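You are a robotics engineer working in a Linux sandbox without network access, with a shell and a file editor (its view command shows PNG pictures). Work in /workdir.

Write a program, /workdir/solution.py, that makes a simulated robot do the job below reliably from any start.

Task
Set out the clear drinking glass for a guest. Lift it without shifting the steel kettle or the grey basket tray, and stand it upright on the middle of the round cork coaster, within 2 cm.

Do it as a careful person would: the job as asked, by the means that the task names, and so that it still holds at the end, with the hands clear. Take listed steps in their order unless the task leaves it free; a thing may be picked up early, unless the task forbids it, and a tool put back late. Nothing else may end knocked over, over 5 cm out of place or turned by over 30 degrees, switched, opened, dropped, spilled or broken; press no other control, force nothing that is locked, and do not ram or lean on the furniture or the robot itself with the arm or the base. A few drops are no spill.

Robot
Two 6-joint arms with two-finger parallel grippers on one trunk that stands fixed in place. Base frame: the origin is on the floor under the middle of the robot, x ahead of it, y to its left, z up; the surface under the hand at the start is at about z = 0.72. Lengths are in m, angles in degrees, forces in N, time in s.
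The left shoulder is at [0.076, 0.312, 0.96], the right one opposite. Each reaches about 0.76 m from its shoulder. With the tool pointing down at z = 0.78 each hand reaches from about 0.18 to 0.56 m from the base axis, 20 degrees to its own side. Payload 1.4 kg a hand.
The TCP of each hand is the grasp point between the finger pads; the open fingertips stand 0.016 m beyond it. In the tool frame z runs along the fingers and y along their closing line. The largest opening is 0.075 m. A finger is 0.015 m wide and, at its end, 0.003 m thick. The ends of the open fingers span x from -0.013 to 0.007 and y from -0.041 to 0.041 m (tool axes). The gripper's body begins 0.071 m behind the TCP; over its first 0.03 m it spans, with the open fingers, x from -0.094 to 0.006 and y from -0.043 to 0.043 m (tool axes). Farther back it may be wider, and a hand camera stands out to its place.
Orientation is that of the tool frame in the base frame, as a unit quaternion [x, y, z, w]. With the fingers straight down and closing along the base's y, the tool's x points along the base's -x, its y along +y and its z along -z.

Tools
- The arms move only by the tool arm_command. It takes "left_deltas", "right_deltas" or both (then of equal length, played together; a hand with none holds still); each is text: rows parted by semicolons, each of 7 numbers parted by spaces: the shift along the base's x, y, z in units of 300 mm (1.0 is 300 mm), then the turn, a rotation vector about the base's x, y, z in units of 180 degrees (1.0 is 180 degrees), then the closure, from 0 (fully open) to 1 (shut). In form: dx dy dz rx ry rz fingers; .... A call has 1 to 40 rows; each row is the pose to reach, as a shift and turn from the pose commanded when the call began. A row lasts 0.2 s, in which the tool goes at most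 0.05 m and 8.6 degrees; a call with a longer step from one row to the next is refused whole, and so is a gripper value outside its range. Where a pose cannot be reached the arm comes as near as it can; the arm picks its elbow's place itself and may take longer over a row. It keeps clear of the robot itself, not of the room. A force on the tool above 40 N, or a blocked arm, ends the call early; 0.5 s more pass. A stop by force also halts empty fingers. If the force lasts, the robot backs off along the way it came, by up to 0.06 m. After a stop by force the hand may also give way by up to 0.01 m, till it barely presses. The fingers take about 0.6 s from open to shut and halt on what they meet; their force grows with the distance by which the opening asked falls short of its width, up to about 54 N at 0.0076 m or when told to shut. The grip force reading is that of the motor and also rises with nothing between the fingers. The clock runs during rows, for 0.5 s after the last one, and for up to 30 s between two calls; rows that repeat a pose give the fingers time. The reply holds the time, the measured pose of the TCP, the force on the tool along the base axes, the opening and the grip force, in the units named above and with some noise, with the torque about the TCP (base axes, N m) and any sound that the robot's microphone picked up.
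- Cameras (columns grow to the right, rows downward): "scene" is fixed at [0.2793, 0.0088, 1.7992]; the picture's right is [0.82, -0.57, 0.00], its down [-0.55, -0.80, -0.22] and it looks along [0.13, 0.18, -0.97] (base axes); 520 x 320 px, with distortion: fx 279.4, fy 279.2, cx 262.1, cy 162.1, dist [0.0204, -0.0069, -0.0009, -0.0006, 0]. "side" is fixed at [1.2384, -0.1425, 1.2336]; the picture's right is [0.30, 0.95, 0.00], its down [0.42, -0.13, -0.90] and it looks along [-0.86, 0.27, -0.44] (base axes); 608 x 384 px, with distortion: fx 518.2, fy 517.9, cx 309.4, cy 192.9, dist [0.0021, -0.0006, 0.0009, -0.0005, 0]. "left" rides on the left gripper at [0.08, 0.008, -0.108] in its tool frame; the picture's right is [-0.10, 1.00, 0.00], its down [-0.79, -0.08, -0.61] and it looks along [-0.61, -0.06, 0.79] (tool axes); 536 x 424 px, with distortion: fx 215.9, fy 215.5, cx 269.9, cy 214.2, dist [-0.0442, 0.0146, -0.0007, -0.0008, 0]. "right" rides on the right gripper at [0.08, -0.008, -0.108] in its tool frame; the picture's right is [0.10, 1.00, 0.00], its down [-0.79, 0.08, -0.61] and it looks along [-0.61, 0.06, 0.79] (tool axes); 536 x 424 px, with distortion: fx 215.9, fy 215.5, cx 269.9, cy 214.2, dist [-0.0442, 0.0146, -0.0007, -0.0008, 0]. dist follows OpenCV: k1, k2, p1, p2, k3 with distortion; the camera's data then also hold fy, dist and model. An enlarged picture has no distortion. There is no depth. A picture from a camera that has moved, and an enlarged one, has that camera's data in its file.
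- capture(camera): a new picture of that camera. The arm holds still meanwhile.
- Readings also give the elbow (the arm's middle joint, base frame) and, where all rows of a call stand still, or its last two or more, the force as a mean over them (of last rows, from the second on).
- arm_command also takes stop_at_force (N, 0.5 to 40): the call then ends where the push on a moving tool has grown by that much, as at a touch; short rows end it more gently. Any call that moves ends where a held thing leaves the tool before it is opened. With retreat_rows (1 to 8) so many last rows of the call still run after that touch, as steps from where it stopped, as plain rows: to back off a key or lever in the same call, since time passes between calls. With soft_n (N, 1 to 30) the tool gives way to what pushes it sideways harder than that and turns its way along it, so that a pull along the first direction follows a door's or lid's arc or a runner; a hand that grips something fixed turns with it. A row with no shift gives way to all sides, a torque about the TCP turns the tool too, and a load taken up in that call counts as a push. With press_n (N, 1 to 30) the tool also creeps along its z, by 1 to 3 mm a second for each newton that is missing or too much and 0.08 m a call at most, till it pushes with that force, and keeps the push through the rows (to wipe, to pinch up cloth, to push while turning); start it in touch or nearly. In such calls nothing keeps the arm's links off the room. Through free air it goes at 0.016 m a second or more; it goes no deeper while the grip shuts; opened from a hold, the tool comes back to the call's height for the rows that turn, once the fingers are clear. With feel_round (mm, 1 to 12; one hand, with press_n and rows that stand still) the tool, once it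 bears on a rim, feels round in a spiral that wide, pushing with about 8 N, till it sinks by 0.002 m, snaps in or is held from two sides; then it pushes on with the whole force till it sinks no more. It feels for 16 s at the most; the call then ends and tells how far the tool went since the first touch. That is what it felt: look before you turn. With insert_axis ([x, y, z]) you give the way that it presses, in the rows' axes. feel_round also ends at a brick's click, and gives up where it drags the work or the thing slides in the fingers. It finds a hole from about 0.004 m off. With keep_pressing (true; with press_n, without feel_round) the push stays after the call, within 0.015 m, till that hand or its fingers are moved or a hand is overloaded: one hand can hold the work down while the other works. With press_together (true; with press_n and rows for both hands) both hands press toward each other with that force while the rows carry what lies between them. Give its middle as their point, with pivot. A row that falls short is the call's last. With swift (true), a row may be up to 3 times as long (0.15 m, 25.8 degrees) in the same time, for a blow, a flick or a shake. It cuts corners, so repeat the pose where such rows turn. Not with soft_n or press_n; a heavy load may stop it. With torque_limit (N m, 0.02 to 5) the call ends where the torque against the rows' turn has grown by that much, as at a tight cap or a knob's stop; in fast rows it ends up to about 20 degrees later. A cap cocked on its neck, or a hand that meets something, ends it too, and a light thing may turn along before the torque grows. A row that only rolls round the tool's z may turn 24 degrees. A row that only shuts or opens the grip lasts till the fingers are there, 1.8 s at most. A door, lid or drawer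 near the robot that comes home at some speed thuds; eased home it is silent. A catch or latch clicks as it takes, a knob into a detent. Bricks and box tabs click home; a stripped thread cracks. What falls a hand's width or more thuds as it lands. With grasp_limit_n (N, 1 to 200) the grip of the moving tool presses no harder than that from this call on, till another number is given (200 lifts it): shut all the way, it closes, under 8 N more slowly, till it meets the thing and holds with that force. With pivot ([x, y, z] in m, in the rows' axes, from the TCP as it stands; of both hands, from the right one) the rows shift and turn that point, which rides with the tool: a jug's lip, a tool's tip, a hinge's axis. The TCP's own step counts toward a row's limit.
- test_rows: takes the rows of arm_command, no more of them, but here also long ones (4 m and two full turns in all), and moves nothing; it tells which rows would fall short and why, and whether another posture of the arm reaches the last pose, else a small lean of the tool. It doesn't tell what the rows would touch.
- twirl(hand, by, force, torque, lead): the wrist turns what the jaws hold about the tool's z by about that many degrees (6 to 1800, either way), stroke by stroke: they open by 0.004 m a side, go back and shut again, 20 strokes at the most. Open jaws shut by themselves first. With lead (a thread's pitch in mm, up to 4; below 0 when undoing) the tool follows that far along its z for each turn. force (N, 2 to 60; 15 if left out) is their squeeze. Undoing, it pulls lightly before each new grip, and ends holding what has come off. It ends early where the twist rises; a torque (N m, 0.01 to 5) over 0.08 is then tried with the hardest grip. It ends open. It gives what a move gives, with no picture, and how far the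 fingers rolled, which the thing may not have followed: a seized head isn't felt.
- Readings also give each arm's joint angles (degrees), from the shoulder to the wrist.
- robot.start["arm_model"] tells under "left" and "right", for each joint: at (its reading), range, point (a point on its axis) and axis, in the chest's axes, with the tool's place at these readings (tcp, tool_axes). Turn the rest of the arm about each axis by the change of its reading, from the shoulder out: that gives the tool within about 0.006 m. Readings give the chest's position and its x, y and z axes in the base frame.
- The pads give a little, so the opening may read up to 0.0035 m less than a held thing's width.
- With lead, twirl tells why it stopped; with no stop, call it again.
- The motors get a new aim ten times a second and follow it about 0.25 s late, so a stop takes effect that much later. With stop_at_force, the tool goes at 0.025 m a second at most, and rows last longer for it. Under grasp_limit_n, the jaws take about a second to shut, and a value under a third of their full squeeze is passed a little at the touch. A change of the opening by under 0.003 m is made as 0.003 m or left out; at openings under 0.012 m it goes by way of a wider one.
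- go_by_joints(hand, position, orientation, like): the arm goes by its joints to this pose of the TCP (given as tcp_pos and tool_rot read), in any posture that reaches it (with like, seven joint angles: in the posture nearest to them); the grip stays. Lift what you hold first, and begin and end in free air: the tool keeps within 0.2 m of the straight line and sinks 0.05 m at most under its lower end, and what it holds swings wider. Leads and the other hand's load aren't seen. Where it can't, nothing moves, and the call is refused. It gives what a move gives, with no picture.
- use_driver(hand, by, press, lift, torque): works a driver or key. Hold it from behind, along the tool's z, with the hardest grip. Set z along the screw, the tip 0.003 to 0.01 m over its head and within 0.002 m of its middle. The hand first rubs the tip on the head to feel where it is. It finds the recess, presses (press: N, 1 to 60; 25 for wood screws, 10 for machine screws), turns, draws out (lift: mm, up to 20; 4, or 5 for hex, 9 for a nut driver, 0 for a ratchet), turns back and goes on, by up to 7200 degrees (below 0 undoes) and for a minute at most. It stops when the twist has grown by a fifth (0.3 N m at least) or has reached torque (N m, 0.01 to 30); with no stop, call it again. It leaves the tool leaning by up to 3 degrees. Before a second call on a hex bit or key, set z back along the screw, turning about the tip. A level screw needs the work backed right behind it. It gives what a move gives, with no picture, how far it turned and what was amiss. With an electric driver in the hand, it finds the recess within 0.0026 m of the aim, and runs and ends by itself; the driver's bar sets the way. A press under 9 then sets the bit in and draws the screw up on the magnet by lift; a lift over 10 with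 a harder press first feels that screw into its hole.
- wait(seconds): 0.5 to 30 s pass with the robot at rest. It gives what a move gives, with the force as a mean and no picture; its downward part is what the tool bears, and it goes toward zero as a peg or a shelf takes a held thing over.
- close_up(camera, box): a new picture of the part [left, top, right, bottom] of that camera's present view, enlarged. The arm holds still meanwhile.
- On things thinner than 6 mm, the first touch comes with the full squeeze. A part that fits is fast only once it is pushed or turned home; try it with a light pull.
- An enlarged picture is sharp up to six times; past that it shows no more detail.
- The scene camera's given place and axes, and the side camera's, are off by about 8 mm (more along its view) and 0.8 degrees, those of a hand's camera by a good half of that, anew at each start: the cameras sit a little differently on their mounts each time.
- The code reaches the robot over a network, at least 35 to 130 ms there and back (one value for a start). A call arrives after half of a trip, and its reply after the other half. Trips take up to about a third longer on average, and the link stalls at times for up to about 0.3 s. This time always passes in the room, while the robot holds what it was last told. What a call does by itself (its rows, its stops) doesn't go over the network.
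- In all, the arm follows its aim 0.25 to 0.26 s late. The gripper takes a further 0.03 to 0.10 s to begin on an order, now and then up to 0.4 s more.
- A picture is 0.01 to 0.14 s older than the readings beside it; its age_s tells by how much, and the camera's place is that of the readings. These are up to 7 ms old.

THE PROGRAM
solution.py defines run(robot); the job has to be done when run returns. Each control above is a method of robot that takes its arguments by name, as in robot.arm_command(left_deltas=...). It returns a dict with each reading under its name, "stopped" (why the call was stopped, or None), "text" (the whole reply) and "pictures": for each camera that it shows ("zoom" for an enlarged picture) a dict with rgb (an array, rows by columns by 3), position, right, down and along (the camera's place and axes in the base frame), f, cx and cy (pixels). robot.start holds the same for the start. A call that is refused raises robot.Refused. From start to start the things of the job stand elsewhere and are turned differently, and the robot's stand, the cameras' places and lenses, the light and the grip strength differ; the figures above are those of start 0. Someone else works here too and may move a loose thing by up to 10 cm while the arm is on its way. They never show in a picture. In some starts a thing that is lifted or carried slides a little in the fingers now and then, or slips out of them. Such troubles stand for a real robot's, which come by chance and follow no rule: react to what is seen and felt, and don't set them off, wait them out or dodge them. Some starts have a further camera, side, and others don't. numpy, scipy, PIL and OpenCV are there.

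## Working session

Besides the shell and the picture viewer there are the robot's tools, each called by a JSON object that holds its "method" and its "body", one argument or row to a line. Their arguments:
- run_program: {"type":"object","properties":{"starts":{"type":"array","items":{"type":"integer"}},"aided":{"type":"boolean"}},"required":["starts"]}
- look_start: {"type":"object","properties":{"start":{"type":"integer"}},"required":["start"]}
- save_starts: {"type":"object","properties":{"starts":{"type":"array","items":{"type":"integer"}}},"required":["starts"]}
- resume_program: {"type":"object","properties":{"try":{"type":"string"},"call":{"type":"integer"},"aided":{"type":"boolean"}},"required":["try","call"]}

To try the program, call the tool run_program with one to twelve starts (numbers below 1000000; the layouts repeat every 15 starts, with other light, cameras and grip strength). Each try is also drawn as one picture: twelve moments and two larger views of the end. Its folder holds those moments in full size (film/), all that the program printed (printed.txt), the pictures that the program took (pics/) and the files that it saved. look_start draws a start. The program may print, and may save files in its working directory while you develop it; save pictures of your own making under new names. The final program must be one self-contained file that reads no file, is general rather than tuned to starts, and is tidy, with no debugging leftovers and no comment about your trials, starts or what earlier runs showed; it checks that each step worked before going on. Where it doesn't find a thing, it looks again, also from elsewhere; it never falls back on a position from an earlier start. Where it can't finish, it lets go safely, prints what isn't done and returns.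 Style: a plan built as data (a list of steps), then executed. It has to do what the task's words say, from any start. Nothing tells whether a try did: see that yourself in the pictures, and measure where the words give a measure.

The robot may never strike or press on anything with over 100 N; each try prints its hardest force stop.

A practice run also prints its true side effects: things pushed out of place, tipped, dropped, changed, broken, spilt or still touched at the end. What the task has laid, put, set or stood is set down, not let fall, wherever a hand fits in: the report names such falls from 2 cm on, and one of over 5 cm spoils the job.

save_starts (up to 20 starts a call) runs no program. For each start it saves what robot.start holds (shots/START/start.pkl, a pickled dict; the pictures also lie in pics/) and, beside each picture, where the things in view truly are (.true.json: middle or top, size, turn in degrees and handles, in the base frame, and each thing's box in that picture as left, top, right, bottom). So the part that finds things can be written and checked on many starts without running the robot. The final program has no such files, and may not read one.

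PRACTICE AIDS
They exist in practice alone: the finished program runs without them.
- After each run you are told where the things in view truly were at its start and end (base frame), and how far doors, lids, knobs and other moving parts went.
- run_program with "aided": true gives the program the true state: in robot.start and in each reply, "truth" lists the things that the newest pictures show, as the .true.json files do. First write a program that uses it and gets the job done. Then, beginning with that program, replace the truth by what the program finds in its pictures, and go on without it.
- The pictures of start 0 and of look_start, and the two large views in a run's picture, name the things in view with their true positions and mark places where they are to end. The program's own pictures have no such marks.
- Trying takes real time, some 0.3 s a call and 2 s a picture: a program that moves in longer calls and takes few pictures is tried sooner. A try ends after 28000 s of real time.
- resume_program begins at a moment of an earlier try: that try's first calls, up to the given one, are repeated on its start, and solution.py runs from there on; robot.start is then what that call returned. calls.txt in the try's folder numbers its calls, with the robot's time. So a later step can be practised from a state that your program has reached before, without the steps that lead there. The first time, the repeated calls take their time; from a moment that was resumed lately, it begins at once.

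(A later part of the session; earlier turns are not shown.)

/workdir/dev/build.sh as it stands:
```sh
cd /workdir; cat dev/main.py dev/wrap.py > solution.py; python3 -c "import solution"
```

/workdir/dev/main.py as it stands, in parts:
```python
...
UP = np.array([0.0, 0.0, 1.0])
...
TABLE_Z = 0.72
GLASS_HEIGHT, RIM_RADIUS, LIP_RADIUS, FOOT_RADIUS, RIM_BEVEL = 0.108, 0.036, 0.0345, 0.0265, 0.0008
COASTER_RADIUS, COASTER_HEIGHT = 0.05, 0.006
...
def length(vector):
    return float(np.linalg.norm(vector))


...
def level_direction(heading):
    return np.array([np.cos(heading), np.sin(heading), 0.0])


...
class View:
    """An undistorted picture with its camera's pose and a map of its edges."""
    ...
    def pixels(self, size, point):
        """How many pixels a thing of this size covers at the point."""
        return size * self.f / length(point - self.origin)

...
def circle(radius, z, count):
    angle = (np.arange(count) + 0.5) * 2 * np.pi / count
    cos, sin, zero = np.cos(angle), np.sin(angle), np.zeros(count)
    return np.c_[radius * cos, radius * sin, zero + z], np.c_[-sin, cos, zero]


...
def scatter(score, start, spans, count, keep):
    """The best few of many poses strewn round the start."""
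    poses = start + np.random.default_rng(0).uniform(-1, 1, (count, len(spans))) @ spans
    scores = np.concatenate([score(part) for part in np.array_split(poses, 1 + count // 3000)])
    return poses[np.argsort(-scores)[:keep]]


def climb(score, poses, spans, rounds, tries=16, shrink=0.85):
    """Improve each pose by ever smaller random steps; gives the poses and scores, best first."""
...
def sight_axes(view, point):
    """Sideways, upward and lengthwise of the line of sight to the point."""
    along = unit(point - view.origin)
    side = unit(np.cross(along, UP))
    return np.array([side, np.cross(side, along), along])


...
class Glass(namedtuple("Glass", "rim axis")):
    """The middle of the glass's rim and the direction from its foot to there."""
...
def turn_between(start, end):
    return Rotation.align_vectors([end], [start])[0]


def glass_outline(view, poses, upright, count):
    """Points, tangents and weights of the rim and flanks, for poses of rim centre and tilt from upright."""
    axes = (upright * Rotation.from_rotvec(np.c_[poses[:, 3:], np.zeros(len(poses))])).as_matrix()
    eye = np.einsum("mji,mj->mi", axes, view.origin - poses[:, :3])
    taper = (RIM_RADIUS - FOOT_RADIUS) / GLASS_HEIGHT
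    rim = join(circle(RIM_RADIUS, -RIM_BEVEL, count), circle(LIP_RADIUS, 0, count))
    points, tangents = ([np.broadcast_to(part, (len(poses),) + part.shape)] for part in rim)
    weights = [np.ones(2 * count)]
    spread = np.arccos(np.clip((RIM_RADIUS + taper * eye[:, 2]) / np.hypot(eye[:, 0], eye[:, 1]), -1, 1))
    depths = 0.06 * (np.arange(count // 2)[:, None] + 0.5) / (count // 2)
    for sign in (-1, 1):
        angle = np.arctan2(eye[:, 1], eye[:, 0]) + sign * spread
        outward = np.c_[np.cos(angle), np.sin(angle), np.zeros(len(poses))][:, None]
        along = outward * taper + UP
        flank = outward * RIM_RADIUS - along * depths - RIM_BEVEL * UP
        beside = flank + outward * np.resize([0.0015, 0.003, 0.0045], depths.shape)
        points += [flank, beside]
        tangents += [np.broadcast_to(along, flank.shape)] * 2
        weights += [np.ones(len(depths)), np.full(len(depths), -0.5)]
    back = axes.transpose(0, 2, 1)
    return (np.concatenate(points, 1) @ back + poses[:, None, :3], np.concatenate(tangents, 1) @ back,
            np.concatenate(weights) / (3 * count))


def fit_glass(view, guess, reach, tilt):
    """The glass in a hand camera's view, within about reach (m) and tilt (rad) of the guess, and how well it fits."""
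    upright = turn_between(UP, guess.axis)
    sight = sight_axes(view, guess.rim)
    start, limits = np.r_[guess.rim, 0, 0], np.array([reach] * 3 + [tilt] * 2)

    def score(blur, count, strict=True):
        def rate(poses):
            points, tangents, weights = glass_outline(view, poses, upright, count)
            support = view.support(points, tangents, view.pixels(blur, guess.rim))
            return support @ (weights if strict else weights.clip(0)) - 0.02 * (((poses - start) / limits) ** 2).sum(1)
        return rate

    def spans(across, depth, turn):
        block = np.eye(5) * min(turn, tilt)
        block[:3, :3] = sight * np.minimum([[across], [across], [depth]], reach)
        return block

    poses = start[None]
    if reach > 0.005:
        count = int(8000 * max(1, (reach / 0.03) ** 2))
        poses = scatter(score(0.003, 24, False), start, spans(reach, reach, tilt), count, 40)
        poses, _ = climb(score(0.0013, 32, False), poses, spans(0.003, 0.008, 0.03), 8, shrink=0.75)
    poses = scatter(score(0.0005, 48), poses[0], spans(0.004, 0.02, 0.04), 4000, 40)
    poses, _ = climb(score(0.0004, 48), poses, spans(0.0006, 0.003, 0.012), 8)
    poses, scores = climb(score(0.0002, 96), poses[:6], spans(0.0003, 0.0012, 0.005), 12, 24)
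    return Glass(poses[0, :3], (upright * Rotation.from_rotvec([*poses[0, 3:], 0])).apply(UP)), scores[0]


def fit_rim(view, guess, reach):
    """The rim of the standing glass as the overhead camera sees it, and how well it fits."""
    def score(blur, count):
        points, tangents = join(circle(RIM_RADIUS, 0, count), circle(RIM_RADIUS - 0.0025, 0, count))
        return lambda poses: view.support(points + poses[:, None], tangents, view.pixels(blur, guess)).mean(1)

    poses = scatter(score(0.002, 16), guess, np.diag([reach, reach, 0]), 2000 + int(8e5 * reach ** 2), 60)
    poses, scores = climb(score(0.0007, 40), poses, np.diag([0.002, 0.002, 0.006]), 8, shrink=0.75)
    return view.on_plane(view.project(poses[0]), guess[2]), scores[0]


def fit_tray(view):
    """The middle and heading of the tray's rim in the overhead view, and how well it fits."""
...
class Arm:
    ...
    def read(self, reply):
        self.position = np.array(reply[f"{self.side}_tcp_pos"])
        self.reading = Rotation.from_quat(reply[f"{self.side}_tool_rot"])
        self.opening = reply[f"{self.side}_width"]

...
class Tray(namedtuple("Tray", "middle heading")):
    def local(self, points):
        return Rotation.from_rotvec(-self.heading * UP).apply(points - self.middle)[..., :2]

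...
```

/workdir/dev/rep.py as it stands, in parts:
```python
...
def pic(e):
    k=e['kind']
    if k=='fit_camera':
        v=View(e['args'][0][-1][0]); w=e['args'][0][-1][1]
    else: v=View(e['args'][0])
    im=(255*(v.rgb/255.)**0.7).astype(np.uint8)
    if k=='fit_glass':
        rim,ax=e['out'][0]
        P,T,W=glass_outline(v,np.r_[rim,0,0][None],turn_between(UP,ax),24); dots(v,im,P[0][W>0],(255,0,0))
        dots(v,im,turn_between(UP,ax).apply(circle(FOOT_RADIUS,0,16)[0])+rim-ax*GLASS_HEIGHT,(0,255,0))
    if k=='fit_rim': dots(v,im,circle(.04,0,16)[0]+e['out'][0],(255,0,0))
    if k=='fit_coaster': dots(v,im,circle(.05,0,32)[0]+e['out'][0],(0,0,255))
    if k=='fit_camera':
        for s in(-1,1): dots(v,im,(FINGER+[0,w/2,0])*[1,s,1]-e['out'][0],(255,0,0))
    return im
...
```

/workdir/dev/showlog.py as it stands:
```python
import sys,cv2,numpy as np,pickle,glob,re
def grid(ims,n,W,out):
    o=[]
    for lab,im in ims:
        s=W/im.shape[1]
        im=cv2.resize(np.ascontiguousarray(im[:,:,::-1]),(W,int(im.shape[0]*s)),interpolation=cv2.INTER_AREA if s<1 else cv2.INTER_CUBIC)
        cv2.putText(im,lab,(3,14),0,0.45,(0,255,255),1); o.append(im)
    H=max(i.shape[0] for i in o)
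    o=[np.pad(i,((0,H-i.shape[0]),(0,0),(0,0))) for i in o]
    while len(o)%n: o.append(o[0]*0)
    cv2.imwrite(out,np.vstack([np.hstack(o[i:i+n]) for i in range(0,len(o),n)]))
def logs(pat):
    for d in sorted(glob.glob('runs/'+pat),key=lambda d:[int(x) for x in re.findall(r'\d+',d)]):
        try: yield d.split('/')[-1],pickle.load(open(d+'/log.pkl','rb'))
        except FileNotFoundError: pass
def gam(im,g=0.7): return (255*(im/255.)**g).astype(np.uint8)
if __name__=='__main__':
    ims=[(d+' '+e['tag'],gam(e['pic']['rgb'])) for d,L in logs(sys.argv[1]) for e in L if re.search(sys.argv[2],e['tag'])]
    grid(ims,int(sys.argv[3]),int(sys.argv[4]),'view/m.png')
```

```bash
cd /workdir; python3 - <<'E'
s=open('dev/main.py').read()
old=s[s.index('def glass_outline'):s.index('def fit_rim')]
new='''def glass_outline(view, poses, upright, count, whole):
    """Points, tangents and weights of the glass's edges, for poses of rim centre and tilt from upright.

    These are the rim and the upper flanks; with whole, also the lower flanks and the near side of the foot.
    """
    axes = (upright * Rotation.from_rotvec(np.c_[poses[:, 3:], np.zeros(len(poses))])).as_matrix()
    eye = np.einsum("mji,mj->mi", axes, view.origin - poses[:, :3])
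    facing = np.arctan2(eye[:, 1:2], eye[:, :1])
    taper = (RIM_RADIUS - FOOT_RADIUS) / GLASS_HEIGHT
    spread = np.arccos(np.clip((RIM_RADIUS + taper * eye[:, 2:]) / np.hypot(eye[:, :1], eye[:, 1:2]), -1, 1))
    shares = (np.arange(count // 2) + 0.5) / (count // 2)
    beside = np.resize([0.0015, 0.003, 0.0045], (len(shares), 1))
    parts = [(*circle(RIM_RADIUS, -RIM_BEVEL, count), 1), (*circle(LIP_RADIUS, 0, count), 1)]
    for sign in (-1, 1):
        outward = level_direction(facing + sign * spread)
        along = outward * taper + UP
        flank = outward * RIM_RADIUS - along * shares[:, None] * (0.1 if whole else 0.06) - RIM_BEVEL * UP
        parts += [(flank, along, 1), (flank + outward * beside, along, -0.5)]
    if whole:
        outward = level_direction(facing + 2 * shares - 1)
        foot, along = outward * FOOT_RADIUS - GLASS_HEIGHT * UP, np.cross(UP, outward)
        parts += [(foot, along, 1), (foot + outward * beside, along, -1)]
    shapes = [(len(poses), part[0].shape[-2], 3) for part in parts]
    points, tangents = (np.concatenate([np.broadcast_to(part[i], shape) for part, shape in zip(parts, shapes)], 1)
                        @ axes.transpose(0, 2, 1) for i in (0, 1))
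    weights = np.concatenate([np.full(shape[1], part[2]) for part, shape in zip(parts, shapes)])
    return points + poses[:, None, :3], tangents, weights / (3 * count)


'''+old[old.index('def fit_glass'):].replace('reach, tilt):','reach, tilt, whole=False):').replace('upright, count)','upright, count, whole)')
s=s.replace(old,new)
s=s.replace("return np.array([np.cos(heading), np.sin(heading), 0.0])","return np.stack([np.cos(heading), np.sin(heading), np.zeros_like(heading)], -1)")
s=s.replace("0.0345, 0.0265,","0.0345, 0.0272,")
open('dev/main.py','w').write(s)
E
sed -i 's/turn_between(UP,ax),24)/turn_between(UP,ax),24,False)/' dev/rep.py
cat > dev/t10.py <<'E'
import sys; sys.path.insert(0,'dev')
from rep import *
from multiprocessing import Pool
def work(a):
    d,e=a; v=View(e['args'][0]); g=Glass(*e['args'][1])
    h=min(e['arms'],key=lambda h:length(e['arms'][h]['p']-v.origin)); a=e['arms'][h]
    R=Rotation.from_quat(a['read'])*Rotation.from_rotvec(a['slack'])
    def f(r):
        (rim,ax),sc=r; t=R.inv().apply(rim-a['p']); x=R.inv().apply(ax)
        return f"{sc:.2f} {np.round(t*1000).astype(int)} p{np.degrees(np.arctan2(-x[0],-x[2])):.1f} r{np.degrees(x[1]):.1f}".ljust(36)
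    low=Glass(g.rim-0.012*UP,g.axis)
    return f"{d[9:]:3}{e['where'][:6]:6} "+f(e['out'])+f(fit_glass(v,g,0.004,0.04,True))+f(fit_glass(v,low,0.025,0.25,True))
J=[]
for d,L in logs('011*'):
    E=[e for e in L if e['kind']=='fit_glass' and 'see_held' in e['where']][::2]
    J+=[(d,e) for e in E[:8]]
for l in Pool(4).map(work,J): print(l)
E
time python3 dev/t10.py
```

```text
1  grip/s 0.53 [-20  -1 -23] p37.4 r-0.8      0.48 [-19  -1 -24] p37.7 r-0.8      0.46 [-22  -2 -17] p43.5 r-2.0      
1  lift/s 0.54 [-20  -1 -23] p37.4 r-0.8      0.53 [-19  -1 -24] p37.5 r-0.9      0.50 [-33  -7  -6] p43.2 r-1.8      
1  lift/r 0.11 [-14  -4 -23] p38.0 r-2.2      0.19 [-14  -4 -23] p38.1 r-2.4      0.57 [ 3 -1  0] p31.3 r0.2          
1  carry/ 0.01 [-18   3 -24] p36.3 r0.2       0.08 [-15  -1 -25] p38.7 r-1.4      0.57 [ 3 -1  0] p31.2 r0.1          
1  carry/ 0.06 [-16  -5 -23] p36.3 r-0.5      0.08 [-20  -4 -20] p35.9 r0.4       0.54 [ 3 -1  0] p31.2 r-0.3         
1  line_u 0.08 [-15  -4 -23] p38.2 r-1.3      0.10 [-19  -3 -22] p34.7 r1.0       0.57 [ 3 -1  0] p31.2 r-0.1         
1  line_u 0.13 [-20   2 -22] p39.4 r-0.5      0.20 [-14  -4 -22] p39.5 r-3.4      0.55 [ 3 -1  0] p31.3 r-0.2         
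1  line_u 0.14 [-19  -3 -22] p38.7 r0.9       0.14 [-17  -3 -23] p40.2 r-2.3      0.56 [ 3 -1  0] p32.3 r0.0          
6  grip/s 0.46 [-10   0 -14] p33.2 r0.6       0.49 [-10   0 -14] p33.2 r0.6       0.49 [-10   0 -14] p33.2 r0.5       
6  lift/s 0.48 [-10   0 -14] p33.3 r0.5       0.53 [-10   0 -14] p33.2 r0.6       0.53 [-10   0 -14] p33.2 r0.6       
6  lift/r 0.47 [-10   0 -14] p33.2 r0.6       0.52 [-11   0 -14] p33.4 r0.4       0.51 [-11   0 -14] p33.4 r0.4       
6  carry/ 0.50 [-10   0 -15] p33.0 r0.6       0.53 [-10   0 -14] p33.1 r0.6       0.52 [-10   0 -14] p33.1 r0.6       
6  carry/ 0.52 [-10   0 -14] p33.1 r0.6       0.59 [-10   0 -14] p33.3 r0.5       0.59 [-10   0 -14] p33.3 r0.5       
6  line_u 0.49 [-11   0 -13] p33.5 r0.4       0.55 [-11   1 -14] p33.5 r0.4       0.55 [-11   0 -14] p33.5 r0.4       
6  line_u 0.49 [-10   1 -14] p33.4 r0.5       0.51 [-10   1 -14] p33.4 r0.6       0.51 [-10   1 -14] p33.4 r0.6       
7  grip/s 0.60 [-17  -1 -23] p40.2 r-0.5      0.57 [-18  -1 -23] p40.1 r-0.5      0.56 [-18  -1 -23] p40.2 r-0.5      
7  lift/s 0.59 [-18  -1 -23] p40.2 r-0.4      0.59 [-18  -1 -23] p40.5 r-0.3      0.59 [-18  -1 -23] p40.6 r-0.2      
7  lift/r 0.59 [-18  -1 -23] p40.5 r-0.3      0.59 [-19  -1 -22] p40.5 r0.0       0.62 [-26  -4 -16] p40.6 r-0.2      
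7  carry/ 0.61 [-18  -1 -24] p40.4 r-1.0      0.64 [-17   0 -24] p40.5 r-0.7      0.64 [-17   0 -25] p40.5 r-0.7      
7  carry/ 0.57 [-18  -1 -23] p40.9 r-0.2      0.65 [-17  -1 -22] p41.1 r-0.6      0.64 [-17   0 -22] p41.0 r-0.4      
7  line_u 0.60 [-17   0 -24] p40.8 r-0.3      0.66 [-17   0 -24] p40.8 r-0.4      0.65 [-17   0 -24] p40.9 r-0.4      
7  line_u 0.58 [-17  -1 -23] p40.2 r-0.5      0.62 [-17   0 -23] p41.0 r-0.5      0.62 [-17   0 -23] p41.0 r-0.5      
7  line_u 0.58 [-18  -1 -22] p40.7 r-0.4      0.61 [-17  -1 -22] p41.2 r-0.6      0.61 [-17  -1 -22] p41.2 r-0.6      
9  grip/s 0.49 [-18   0 -23] p36.1 r0.0       0.42 [-18   0 -23] p36.0 r0.2       0.49 [-22  -1 -16] p41.1 r-0.6      
9  lift/s 0.56 [-20  -1 -17] p41.1 r-0.6      0.55 [-21  -1 -16] p41.2 r-0.6      0.54 [-22  -1 -16] p41.4 r-0.6      
9  lift/r 0.11 [-21  -4 -22] p40.6 r-1.8      0.13 [-22  -4 -22] p40.1 r-2.5      0.41 [-8 -2  2] p50.6 r-6.1         
9  lift/r 0.53 [-4 -1 -9] p41.0 r-4.3         0.54 [ -4  -1 -10] p41.1 r-4.2      0.53 [ -4  -1 -10] p41.1 r-4.3      
9  carry/ 0.52 [-4 -1 -9] p40.9 r-4.4         0.57 [ -4  -1 -10] p41.2 r-4.2      0.56 [ -4  -1 -10] p41.1 r-4.2      
9  carry/ 0.58 [ -4  -1 -10] p41.0 r-4.4      0.62 [ -4  -1 -10] p41.1 r-4.4      0.56 [-13  -2   9] p50.6 r-5.3      
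9  line_u 0.60 [ -4  -1 -10] p40.9 r-4.3      0.63 [ -4  -1 -10] p41.0 r-4.3      0.56 [-13  -2   9] p50.7 r-5.4      
9  line_u 0.61 [ -4  -1 -10] p41.0 r-4.3      0.63 [ -4  -1 -10] p41.1 r-4.4      0.52 [-13  -2  10] p50.6 r-5.8      
12 grip/s 0.55 [-14  -1 -25] p37.9 r0.5       0.48 [-14  -1 -25] p38.0 r0.3       0.47 [-35 -11   1] p44.0 r0.1       
12 lift/s 0.53 [-14  -1 -25] p37.8 r0.5       0.46 [-15  -1 -25] p37.5 r0.5       0.45 [-28  -7  -7] p44.6 r-0.6      
12 lift/r 0.53 [-14  -1 -26] p37.7 r0.3       0.50 [-14   0 -25] p37.9 r0.3       0.42 [-27  -2  -8] p44.4 r-1.0      
12 carry/ 0.52 [-14   0 -25] p37.8 r0.4       0.55 [-14   0 -25] p37.8 r0.3       0.44 [-22   0 -20] p41.5 r0.5       
12 carry/ 0.57 [-14   0 -26] p37.8 r0.3       0.65 [-14   0 -26] p37.9 r0.5       0.50 [-18  -1 -23] p41.7 r-0.3      
12 line_u 0.55 [-14   0 -26] p37.8 r0.3       0.62 [-14   0 -26] p37.9 r0.6       0.53 [-18  -1 -23] p41.7 r-0.1      
12 line_u 0.55 [-14   0 -25] p37.8 r0.3       0.58 [-14   0 -25] p37.7 r0.2       0.57 [-14   0 -25] p37.7 r0.3       
14 grip/s 0.55 [-14  -1 -26] p31.9 r-0.6      0.48 [-14  -1 -26] p31.9 r-0.9      0.47 [-14  -1 -26] p32.0 r-1.0      
14 lift/s 0.55 [-14  -1 -26] p31.8 r-0.7      0.54 [-15   0 -25] p31.6 r-0.5      0.54 [-15   0 -25] p31.6 r-0.5      
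14 lift/r 0.52 [-14  -1 -26] p31.8 r-0.7      0.54 [-15  -1 -26] p31.7 r-0.8      0.43 [-23  -4 -12] p41.6 r-2.4      
14 carry/ 0.53 [-15   0 -26] p31.8 r-0.7      0.60 [-14  -1 -26] p31.8 r-0.8      0.60 [-14  -1 -26] p31.8 r-0.8      
14 carry/ 0.54 [-14  -1 -26] p31.8 r-0.8      0.59 [-14  -1 -26] p31.8 r-0.9      0.46 [-27  -4  -8] p41.8 r-2.4      
14 line_u 0.57 [-14  -1 -26] p31.7 r-0.8      0.61 [-15  -1 -26] p31.7 r-0.9      0.47 [-32   1  -3] p41.8 r-2.8      
14 line_u 0.60 [-14  -1 -26] p31.6 r-0.8      0.63 [-14  -1 -26] p31.7 r-0.8      0.48 [-27  -4  -8] p41.9 r-1.3      
14 grip/s 0.47 [-15   1 -25] p29.7 r-0.1      0.54 [-15   0 -26] p29.8 r-0.1      0.53 [-15   0 -26] p30.0 r0.0       
real	0m26.564s
user	0m47.800s
sys	0m4.342s
```

```bash
cd /workdir; python3 - <<'E'
s=open('dev/main.py').read()
old=s[s.index('def fit_glass'):s.index('def fit_rim')]
new='''def fit_glass(view, guess, reach, tilt, whole=False):
    """The glass in a hand camera's view, and how well it fits.

    It is sought within about reach (m; one figure, or across, ahead and up) and tilt (rad) of the guess.
    """
    upright = turn_between(UP, guess.axis)
    sight = sight_axes(view, guess.rim)
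    start = np.r_[guess.rim, 0, 0]
    bounds = np.eye(5) * tilt
    bounds[:3, :3] = np.array([sight[0], np.cross(UP, sight[0]), UP]) * np.reshape(reach, (-1, 1))

    def score(blur, count, strict=True):
        def rate(poses):
            points, tangents, weights = glass_outline(view, poses, upright, count, whole)
            support = view.support(points, tangents, view.pixels(blur, guess.rim))
            strayed = (poses - start) @ np.linalg.inv(bounds)
            return support @ (weights if strict else weights.clip(0)) - 0.02 * (strayed ** 2).sum(1)
        return rate

    def spans(across, depth, turn):
        block = np.eye(5) * min(turn, tilt)
        block[:3, :3] = sight * np.minimum([[across], [across], [depth]], np.max(reach))
        return block

    poses = start[None]
    if np.max(reach) > 0.005:
        count = int(8000 * max(1, (np.max(reach) / 0.03) ** 2))
        poses = scatter(score(0.003, 24, False), start, bounds, count, 40)
        poses, _ = climb(score(0.0013, 32, False), poses, spans(0.003, 0.008, 0.03), 8, shrink=0.75)
    poses = scatter(score(0.0005, 48), poses[:4], spans(0.004, 0.02, 0.1), 4000 * len(poses[:2]), 40)
    poses, _ = climb(score(0.0004, 48), poses, spans(0.0006, 0.003, 0.012), 8)
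    poses, scores = climb(score(0.0002, 96), poses[:6], spans(0.0003, 0.0012, 0.005), 12, 24)
    return Glass(poses[0, :3], (upright * Rotation.from_rotvec([*poses[0, 3:], 0])).apply(UP)), scores[0]


'''
s=s.replace(old,new)
s=s.replace('''    """The best few of many poses strewn round the start."""
    poses = start + np.random.default_rng(0).uniform(-1, 1, (count, len(spans))) @ spans
''','''    """The best few of many poses strewn round the start, or round several."""
    poses = np.random.default_rng(0).uniform(-1, 1, (count, len(spans))) @ spans
    poses += np.resize(start, poses.shape)
''')
open('dev/main.py','w').write(s)
E
sed -i 's/low=Glass(g.rim-0.012\*UP,g.axis)/low=Glass(g.rim+g.axis*(0.015-g.axis@(g.rim-a["p"])),g.axis)/; s/fit_glass(v,low,0.025,0.25,True)/fit_glass(v,low,(0.004,0.008,0.02),0.2,True)/' dev/t10.py; time python3 dev/t10.py
```

```text
1  grip/s 0.53 [-20  -1 -23] p37.4 r-0.8      0.48 [-19  -1 -24] p37.7 r-0.8      0.47 [-19  -1 -24] p37.7 r-0.8      
1  lift/s 0.54 [-20  -1 -23] p37.4 r-0.8      0.53 [-19  -1 -24] p37.5 r-0.9      0.52 [-19  -1 -24] p37.5 r-0.9      
1  lift/r 0.11 [-14  -4 -23] p38.0 r-2.2      0.19 [-14  -4 -23] p38.1 r-2.4      0.56 [ 3 -1  1] p32.0 r0.2          
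1  carry/ 0.01 [-18   3 -24] p36.3 r0.2       0.08 [-15  -1 -25] p38.7 r-1.4      0.56 [ 3 -1  0] p31.2 r0.1          
1  carry/ 0.06 [-16  -5 -23] p36.3 r-0.5      0.08 [-20  -4 -20] p35.9 r0.4       0.53 [ 3 -1  1] p31.2 r-0.3         
1  line_u 0.08 [-15  -4 -23] p38.2 r-1.3      0.10 [-19  -3 -22] p34.7 r1.0       0.57 [ 3 -1  0] p31.2 r-0.1         
1  line_u 0.13 [-20   2 -22] p39.4 r-0.5      0.20 [-14  -4 -22] p39.5 r-3.4      0.54 [ 3 -1  0] p31.3 r-0.1         
1  line_u 0.14 [-19  -3 -22] p38.7 r0.9       0.14 [-17  -3 -23] p40.2 r-2.3      0.55 [ 3 -1  0] p32.3 r0.0          
6  grip/s 0.46 [-10   0 -14] p33.2 r0.6       0.49 [-10   0 -14] p33.2 r0.6       0.49 [-10   0 -14] p33.2 r0.5       
6  lift/s 0.48 [-10   0 -14] p33.3 r0.5       0.53 [-10   0 -14] p33.2 r0.6       0.53 [-10   0 -14] p33.2 r0.6       
6  lift/r 0.47 [-10   0 -14] p33.2 r0.6       0.52 [-11   0 -14] p33.4 r0.4       0.52 [-11   0 -14] p33.4 r0.4       
6  carry/ 0.50 [-10   0 -15] p33.0 r0.6       0.53 [-10   0 -14] p33.1 r0.6       0.52 [-10   0 -14] p33.1 r0.6       
6  carry/ 0.52 [-10   0 -14] p33.1 r0.6       0.59 [-10   0 -14] p33.3 r0.5       0.59 [-10   0 -14] p33.3 r0.5       
6  line_u 0.49 [-11   0 -13] p33.5 r0.4       0.55 [-11   1 -14] p33.5 r0.4       0.55 [-11   1 -14] p33.5 r0.5       
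6  line_u 0.49 [-10   1 -14] p33.4 r0.5       0.51 [-10   1 -14] p33.4 r0.6       0.51 [-10   1 -14] p33.4 r0.6       
7  grip/s 0.60 [-17  -1 -23] p40.2 r-0.5      0.57 [-18  -1 -23] p40.1 r-0.5      0.56 [-18  -1 -23] p40.2 r-0.5      
7  lift/s 0.59 [-18  -1 -23] p40.2 r-0.4      0.59 [-18  -1 -23] p40.5 r-0.3      0.58 [-18  -1 -23] p40.6 r-0.3      
7  lift/r 0.59 [-18  -1 -23] p40.5 r-0.3      0.59 [-19  -1 -22] p40.5 r0.0       0.58 [-19  -1 -22] p40.5 r-0.0      
7  carry/ 0.61 [-18  -1 -24] p40.4 r-1.0      0.64 [-17   0 -24] p40.5 r-0.7      0.63 [-17  -1 -24] p40.6 r-0.8      
7  carry/ 0.57 [-18  -1 -23] p40.9 r-0.2      0.65 [-17  -1 -22] p41.1 r-0.6      0.64 [-17  -1 -22] p41.1 r-0.6      
7  line_u 0.60 [-17   0 -24] p40.8 r-0.3      0.66 [-17   0 -24] p40.8 r-0.4      0.65 [-17   0 -24] p40.9 r-0.5      
7  line_u 0.58 [-17  -1 -23] p40.2 r-0.5      0.62 [-17   0 -23] p41.0 r-0.5      0.62 [-17   0 -23] p41.0 r-0.5      
7  line_u 0.58 [-18  -1 -22] p40.7 r-0.4      0.61 [-17  -1 -22] p41.2 r-0.6      0.61 [-18  -1 -22] p41.3 r-0.6      
9  grip/s 0.49 [-18   0 -23] p36.1 r0.0       0.42 [-18   0 -23] p36.0 r0.2       0.47 [-22  -1 -16] p41.1 r-0.6      
9  lift/s 0.56 [-20  -1 -17] p41.1 r-0.6      0.55 [-21  -1 -16] p41.2 r-0.6      0.54 [-21  -1 -16] p41.1 r-0.6      
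9  lift/r 0.11 [-21  -4 -22] p40.6 r-1.8      0.13 [-22  -4 -22] p40.1 r-2.5      0.50 [-5 -1 -9] p41.0 r-4.1         
9  lift/r 0.53 [-4 -1 -9] p41.0 r-4.3         0.54 [ -4  -1 -10] p41.1 r-4.2      0.53 [ -4  -1 -10] p41.1 r-4.2      
9  carry/ 0.52 [-4 -1 -9] p40.9 r-4.4         0.57 [ -4  -1 -10] p41.2 r-4.2      0.57 [ -4  -1 -10] p41.1 r-4.3      
9  carry/ 0.58 [ -4  -1 -10] p41.0 r-4.4      0.62 [ -4  -1 -10] p41.1 r-4.4      0.62 [ -4  -1 -10] p41.1 r-4.3      
9  line_u 0.60 [ -4  -1 -10] p40.9 r-4.3      0.63 [ -4  -1 -10] p41.0 r-4.3      0.63 [ -4  -1 -10] p41.0 r-4.3      
9  line_u 0.61 [ -4  -1 -10] p41.0 r-4.3      0.63 [ -4  -1 -10] p41.1 r-4.4      0.63 [ -4  -1 -10] p41.1 r-4.4      
12 grip/s 0.55 [-14  -1 -25] p37.9 r0.5       0.48 [-14  -1 -25] p38.0 r0.3       0.43 [-20  -1 -16] p44.2 r-0.7      
12 lift/s 0.53 [-14  -1 -25] p37.8 r0.5       0.46 [-15  -1 -25] p37.5 r0.5       0.45 [-15  -1 -25] p37.6 r0.5       
12 lift/r 0.53 [-14  -1 -26] p37.7 r0.3       0.50 [-14   0 -25] p37.9 r0.3       0.49 [-14   0 -25] p37.8 r0.3       
12 carry/ 0.52 [-14   0 -25] p37.8 r0.4       0.55 [-14   0 -25] p37.8 r0.3       0.54 [-14   0 -25] p37.9 r0.4       
12 carry/ 0.57 [-14   0 -26] p37.8 r0.3       0.65 [-14   0 -26] p37.9 r0.5       0.64 [-14   0 -26] p37.9 r0.5       
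12 line_u 0.55 [-14   0 -26] p37.8 r0.3       0.62 [-14   0 -26] p37.9 r0.6       0.61 [-14   0 -26] p37.9 r0.5       
12 line_u 0.55 [-14   0 -25] p37.8 r0.3       0.58 [-14   0 -25] p37.7 r0.2       0.57 [-14   0 -25] p37.7 r0.3       
14 grip/s 0.55 [-14  -1 -26] p31.9 r-0.6      0.48 [-14  -1 -26] p31.9 r-0.9      0.46 [-14  -1 -26] p31.9 r-0.9      
14 lift/s 0.55 [-14  -1 -26] p31.8 r-0.7      0.54 [-15   0 -25] p31.6 r-0.5      0.53 [-15   0 -25] p31.6 r-0.5      
14 lift/r 0.52 [-14  -1 -26] p31.8 r-0.7      0.54 [-15  -1 -26] p31.7 r-0.8      0.53 [-15  -1 -26] p31.8 r-0.8      
14 carry/ 0.53 [-15   0 -26] p31.8 r-0.7      0.60 [-14  -1 -26] p31.8 r-0.8      0.59 [-14  -1 -26] p31.8 r-0.8      
14 carry/ 0.54 [-14  -1 -26] p31.8 r-0.8      0.59 [-14  -1 -26] p31.8 r-0.9      0.58 [-14  -1 -26] p31.8 r-0.9      
14 line_u 0.57 [-14  -1 -26] p31.7 r-0.8      0.61 [-15  -1 -26] p31.7 r-0.9      0.60 [-15  -1 -26] p31.8 r-0.8      
14 line_u 0.60 [-14  -1 -26] p31.6 r-0.8      0.63 [-14  -1 -26] p31.7 r-0.8      0.62 [-14  -1 -26] p31.7 r-0.8      
14 grip/s 0.47 [-15   1 -25] p29.7 r-0.1      0.54 [-15   0 -26] p29.8 r-0.1      0.53 [-15   0 -25] p30.0 r0.0       
real	0m29.947s
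user	0m53.972s
sys	0m4.403s
```

```bash
cd /workdir; python3 - <<'E'
import json,glob,numpy as np
np.set_printoptions(precision=3,suppress=True,linewidth=200)
f=glob.glob('shots/0/pics/*scene*true.json')[0]
print(json.dumps(json.load(open(f)))[:2500])
E
```

```text
{"time_s": 0.0, "things": [{"name": "drinking glass", "centre": [0.589, 0.121, 0.777], "size": [0.072, 0.07, 0.108], "yaw": -35.0, "tilt": 0, "foot_top_z": [0.723, 0.831], "box": [304, 140, 326, 164]}, {"name": "coaster", "top": [0.455, -0.117, 0.726], "size": [0.08, 0.08], "yaw": -77.0}, {"name": "steel kettle", "centre": [0.743, 0.154, 0.814], "size": [0.215, 0.165, 0.182], "yaw": -28.0, "tilt": 0, "foot_top_z": [0.723, 0.905], "handles": [[0.827, 0.109, 0.821]], "box": [312, 98, 377, 149]}, {"name": "coaster", "centre": [0.455, -0.117, 0.723], "size": [0.1, 0.1, 0.006], "yaw": -77.0, "tilt": 0, "foot_top_z": [0.72, 0.726], "box": [307, 214, 335, 242]}, {"name": "left zip lip", "centre": [0.569, 0.017, 0.726], "size": [0.038, 0.005, 0.002], "yaw": -41.0, "tilt": 0, "foot_top_z": [0.725, 0.727]}, {"name": "middle zip lip", "centre": [0.613, -0.022, 0.726], "size": [0.074, 0.005, 0.002], "yaw": -41.0, "tilt": 0, "foot_top_z": [0.725, 0.727], "box": [329, 181, 348, 185]}, {"name": "right zip lip", "centre": [0.658, -0.061, 0.726], "size": [0.038, 0.005, 0.002], "yaw": -41.0, "tilt": 0, "foot_top_z": [0.725, 0.727]}, {"name": "clear zip bag", "centre": [0.655, 0.025, 0.729], "corners": [[0.759, 0.02, 0.723], [0.635, 0.128, 0.723], [0.553, 0.034, 0.725], [0.678, -0.074, 0.725]], "top_z": 0.741, "box": [318, 150, 361, 185]}, {"name": "paper napkin", "centre": [0.653, 0.022, 0.725], "corners": [[0.722, 0.016, 0.725], [0.628, 0.087, 0.725], [0.584, 0.028, 0.724], [0.678, -0.043, 0.725]], "top_z": 0.725, "own_corners":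 [[0.584, 0.028, 0.724], [0.678, -0.043, 0.725], [0.722, 0.016, 0.725], [0.628, 0.087, 0.725]], "lies_open": 1.0, "box": [325, 158, 355, 178]}, {"name": "paper napkin", "centre": [0.663, 0.025, 0.724], "corners": [[0.731, 0.01, 0.724], [0.647, 0.093, 0.724], [0.595, 0.041, 0.724], [0.678, -0.043, 0.724]], "top_z": 0.724, "own_corners": [[0.595, 0.041, 0.724], [0.678, -0.043, 0.724], [0.731, 0.01, 0.724], [0.647, 0.093, 0.724]], "lies_open": 1.0, "box": [327, 155, 357, 173]}]}
```

```bash
cd /workdir; python3 - <<'E'
import json,glob,sys,pickle,numpy as np
sys.path.insert(0,'dev')
from main import *
np.set_printoptions(precision=3,suppress=True,linewidth=200)
for i in list(range(15))+[15,16,30]:
    T={}
    for f in glob.glob(f'shots/{i}/pics/*true.json'):
        for t in json.load(open(f))['things']:
            if 'centre' in t: T.setdefault(t['name'],t)
    st=pickle.load(open(f'shots/{i}/start.pkl','rb'))
    m,h,sc=fit_tray(View(st['pictures']['scene'])); tr=Tray(m,h)
    g,k,c=(np.array(T[n]['centre']) for n in('drinking glass','steel kettle','coaster'))
    print(i,'g',g[:2],'k',k[:2],'c',c[:2],'tray h%.0f'%np.degrees(h),'local g',tr.local(g),'k',tr.local(k),'c',tr.local(c),'kyaw',T['steel kettle']['yaw'])
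E
```

```text
0 g [0.589 0.121] k [0.743 0.154] c [ 0.455 -0.117] tray h-40 local g [-0.086 -0.049] k [0.01  0.076] c [-0.034 -0.317] kyaw -28.0
1 g [0.624 0.086] k [0.779 0.118] c [ 0.617 -0.234] tray h-41 local g [-0.088 -0.048] k [0.008 0.078] c [ 0.117 -0.294] kyaw -28.0
2 g [0.589 0.121] k [0.743 0.154] c [ 0.486 -0.192] tray h-40 local g [-0.095 -0.036] k [0.001 0.089] c [ 0.03  -0.341] kyaw -28.0
3 g [0.589 0.121] k [0.743 0.154] c [ 0.432 -0.056] tray h-41 local g [-0.106 -0.078] k [-0.011  0.049] c [-0.108 -0.314] kyaw -28.0
4 g [0.589 0.121] k [0.743 0.154] c [ 0.433 -0.109] tray h-40 local g [-0.092 -0.04 ] k [0.004 0.085] c [-0.062 -0.316] kyaw -28.0
5 g [0.589 0.121] k [0.743 0.154] c [ 0.548 -0.275] tray h-41 local g [-0.085 -0.047] k [0.01  0.079] c [ 0.143 -0.373] kyaw -28.0
6 g [ 0.552 -0.331] k [ 0.684 -0.417] c [ 0.282 -0.387] tray h-86 local g [-0.091 -0.058] k [0.004 0.068] c [-0.054 -0.331] kyaw -73.0
7 g [0.624 0.086] k [0.779 0.118] c [ 0.581 -0.25 ] tray h-41 local g [-0.082 -0.04 ] k [0.013 0.086] c [ 0.108 -0.321] kyaw -28.0
8 g [0.553 0.086] k [0.708 0.118] c [ 0.342 -0.23 ] tray h-41 local g [-0.07  -0.051] k [0.025 0.075] c [-0.02  -0.428] kyaw -28.0
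9 g [0.589 0.121] k [0.743 0.154] c [ 0.424 -0.231] tray h-41 local g [-0.087 -0.018] k [0.007 0.108] c [ 0.019 -0.392] kyaw -28.0
10 g [0.518 0.121] k [0.673 0.154] c [ 0.421 -0.182] tray h-40 local g [-0.101 -0.06 ] k [-0.004  0.066] c [ 0.021 -0.354] kyaw -28.0
11 g [0.589 0.121] k [0.743 0.154] c [ 0.449 -0.17 ] tray h-41 local g [-0.076 -0.045] k [0.019 0.081] c [ 0.008 -0.356] kyaw -28.0
12 g [0.589 0.121] k [0.743 0.154] c [ 0.483 -0.08 ] tray h-40 local g [-0.073 -0.045] k [0.023 0.08 ] c [-0.024 -0.267] kyaw -28.0
13 g [0.553 0.157] k [0.708 0.189] c [ 0.385 -0.13 ] tray h-41 local g [-0.09  -0.029] k [0.005 0.097] c [-0.027 -0.356] kyaw -28.0
14 g [0.589 0.121] k [0.743 0.154] c [ 0.556 -0.204] tray h-40 local g [-0.077 -0.055] k [0.019 0.07 ] c [ 0.107 -0.324] kyaw -28.0
15 g [0.589 0.121] k [0.743 0.154] c [ 0.455 -0.117] tray h-40 local g [-0.072 -0.057] k [0.023 0.068] c [-0.02  -0.325] kyaw -28.0
16 g [0.624 0.086] k [0.779 0.118] c [ 0.617 -0.234] tray h-41 local g [-0.083 -0.046] k [0.014 0.079] c [ 0.12  -0.294] kyaw -28.0
30 g [0.589 0.121] k [0.743 0.154] c [ 0.455 -0.117] tray h-40 local g [-0.064 -0.06 ] k [0.032 0.065] c [-0.012 -0.328] kyaw -28.0
```

```bash
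cd /workdir; python3 - <<'E'
import json,glob,collections
N=collections.defaultdict(set)
for i in range(40):
    for f in glob.glob(f'shots/{i}/pics/*true.json'):
        for t in json.load(open(f))['things']:
            N[t['name']].add(i)
for k,v in N.items(): print(k,len(v))
import sys,pickle; sys.path.insert(0,'dev')
from showlog import *
grid([(str(i),gam(pickle.load(open(f'shots/{i}/start.pkl','rb'))['pictures']['scene']['rgb'])) for i in range(15)],4,400,'view/m.png')
E
```

```text
drinking glass 40
coaster 40
steel kettle 40
left zip lip 34
middle zip lip 36
right zip lip 23
clear zip bag 33
paper napkin 32
kettle lid 12
grey basket tray 13
kettle switch 3
```

View /workdir/view/m.png

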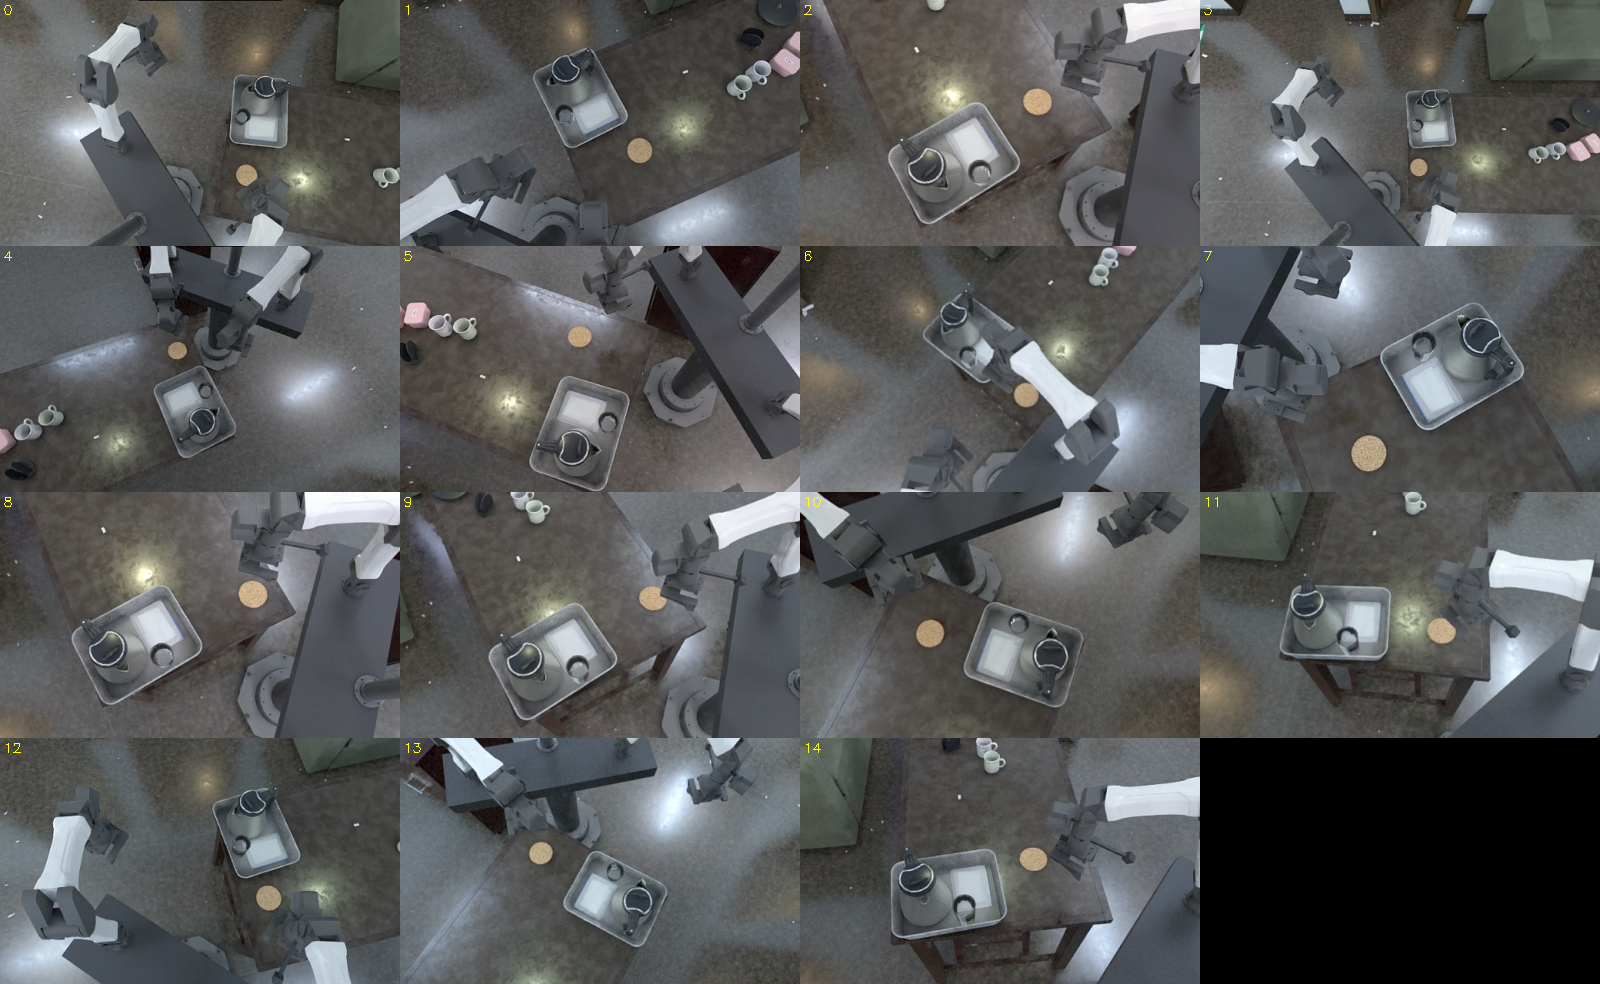

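```bash
cd /workdir; python3 dev/rep.py '011_start9' '^(approach|straddle|grip)' | head -40 | cut -c1-190
```

```text
5 approach/stand_off l d[242.5, -342.2, -88.9] r[1.9, -10.8, -65.9] -> [476.7, 136.0, 931.9] F[-2.5, 3.0, -0.2] w0.0749 g0.1 
6 approach l d[0.0, 0.0, 0.0] r[0.0, 0.0, 0.0] -> [478.7, 135.1, 932.7] F[0.0, 1.4, 0.4] w0.0 g41.7 
   fit_camera 0.59 [-3.4, 1.9, 8.5]
8 approach l d[0.0, 0.0, 0.0] r[0.0, 0.0, 0.0] -> [478.9, 135.3, 932.6] F[0.9, 0.3, 0.3] w0.0746 g0.1 
   fit_camera 0.59 [0.7, 2.4, 2.4]
   fit_glass 0.63 rim[590.7, 123.6, 828.6] rel[108.2, 29.1, -104.0] lean[1.0, -0.5] slack[0.0, 0.0, 0.0]
11 approach/stand_off l d[74.9, -0.7, -62.2] r[-0.5, -4.6, 2.7] -> [551.1, 131.5, 871.6] F[-5.1, 1.2, 0.8] w0.0746 g0.1 
   fit_camera 0.60 [0.8, 2.5, 2.2]
   fit_glass 0.58 rim[593.5, 120.9, 830.1] rel[43.2, 3.4, -41.9] lean[-0.4, -0.2] slack[0.4, -1.0, -0.2]
14 straddle l d[7.6, 0.9, -17.2] r[0.0, 0.0, 0.0] -> [557.2, 134.3, 853.2] F[-5.2, 0.8, 0.2] w0.0746 g0.0 
   fit_glass 0.56 rim[593.7, 120.3, 829.9] rel[38.5, -2.1, -23.4] lean[-0.2, -0.0] slack[0.6, -0.7, -0.4]
16 straddle l d[1.6, -2.7, -33.6] r[0.0, 0.0, 0.0] -> [565.2, 130.7, 825.7] F[-0.8, -0.2, 1.2] w0.0746 g0.1 
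   fit_glass 0.48 rim[593.6, 118.6, 829.5] rel[30.4, -2.5, 3.8] lean[-0.1, -0.1] slack[0.6, -0.4, -0.4]
18 straddle l d[-6.1, -0.6, -6.3] r[0.0, 0.0, 0.0] -> [557.4, 131.5, 814.1] F[0.4, -1.1, 0.8] w0.0746 g0.0 
   fit_glass 0.54 rim[593.5, 117.4, 829.8] rel[38.1, -2.2, 15.4] lean[0.1, 0.1] slack[0.7, -0.4, -0.4]
20 straddle l d[18.3, -8.6, -5.5] r[0.0, 0.0, 0.0] -> [576.4, 123.6, 810.4] F[-4.4, 2.0, -0.2] w0.0746 g0.2 
   fit_glass 0.51 rim[592.7, 116.2, 830.2] rel[17.3, -2.1, 19.6] lean[-0.0, -0.1] slack[0.6, -0.5, -0.3]
22 straddle l d[15.8, -7.5, -10.4] r[0.0, 0.0, 0.0] -> [592.2, 116.2, 801.2] F[-4.9, 2.0, 0.8] w0.0746 g0.0 
   fit_glass 0.49 rim[593.1, 115.3, 830.5] rel[0.8, -0.6, 29.1] lean[-0.0, -0.0] slack[0.7, -0.5, -0.4]
24 grip l d[0.0, 0.0, 0.0] r[0.0, 0.0, 0.0] -> [592.5, 116.2, 801.1] F[-4.9, 2.6, 0.8] w0.0677 g60.5 
   fit_glass 0.49 rim[594.1, 115.8, 830.4] rel[1.4, -0.1, 29.1] lean[0.2, 0.2] slack[0.7, -0.4, -0.4]
   fit_glass 0.55 rim[598.9, 113.2, 827.1] rel[6.8, -1.1, 25.8] lean[5.4, -0.4] slack[0.7, -0.4, -0.4]
50 approach/stand_off r d[117.4, 323.9, -88.4] r[-1.8, -10.9, 71.5] -> [354.8, -153.3, 934.0] F[-0.4, -0.1, 1.5] w0.0749 g0.0 
51 approach r d[0.0, 0.0, 0.0] r[0.0, 0.0, 0.0] -> [354.9, -153.2, 932.8] F[-0.7, -1.0, 0.2] w0.0 g45.8 
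   fit_camera 0.73 [3.0, 3.4, -0.3]
53 approach r d[0.0, 0.0, 0.0] r[0.0, 0.0, 0.0] -> [355.0, -153.1, 932.7] F[-0.7, -0.6, -0.7] w0.0744 g0.0 
   fit_camera 0.65 [2.0, 3.5, 1.2]
   fit_glass 0.51 rim[472.8, -79.1, 835.8] rel[138.4, 14.3, -96.5] lean[-3.0, 3.6] slack[0.0, 0.0, 0.0]
56 approach/stand_off r d[75.2, 58.2, -62.5] r[-2.1, -4.2, 2.6] -> [427.4, -96.6, 869.7] F[-2.4, -1.1, 0.6] w0.0744 g0.1 
   fit_camera 0.65 [2.0, 3.5, 1.2]
   fit_glass 0.59 rim[469.4, -76.6, 832.2] rel[46.4, -2.2, -37.2] lean[0.1, 0.2] slack[-3.1, 3.0, 1.8]
59 straddle r d[10.2, 3.2, -12.1] r[0.0, 0.0, 0.0] -> [436.0, -93.0, 856.3] F[-3.4, -2.2, 0.3] w0.0744 g0.0 
   fit_glass 0.56 rim[470.2, -77.3, 832.3] rel[37.6, -2.3, -23.7] lean[-0.0, 0.1] slack[-3.3, 2.8, 1.9]
61 straddle r d[2.5, -1.2, -33.7] r[0.0, 0.0, 0.0] -> [443.0, -90.0, 829.0] F[-0.7, 0.0, 2.1] w0.0744 g0.1 
   fit_glass 0.55 rim[471.1, -77.4, 832.2] rel[30.8, -2.2, 3.7] lean[0.1, -0.0] slack[-3.4, 2.8, 2.0]
63 straddle r d[12.3, 4.2, -17.3] r[0.0, 0.0, 0.0] -> [450.5, -89.6, 805.8] F[-3.4, -1.2, 0.6] w0.0744 g0.0 
   fit_glass 0.46 rim[471.0, -78.0, 832.9] rel[23.6, 0.4, 27.1] lean[-0.1, 0.2] slack[-3.4, 2.8, 2.0]
65 straddle r d[20.6, 11.7, -2.9] r[0.0, 0.0, 0.0] -> [474.7, -75.5, 806.0] F[-3.1, -2.4, 0.9] w0.0744 g0.1 
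   fit_glass 0.46 rim[471.3, -78.1, 833.3] rel[-4.3, -0.3, 27.7] lean[-0.0, 0.2] slack[-3.5, 2.8, 2.1]
67 grip r d[0.0, 0.0, 0.0] r[0.0, 0.0, 0.0] -> [475.5, -75.5, 805.8] F[-2.2, -1.3, 1.9] w0.067 g60.1 
```

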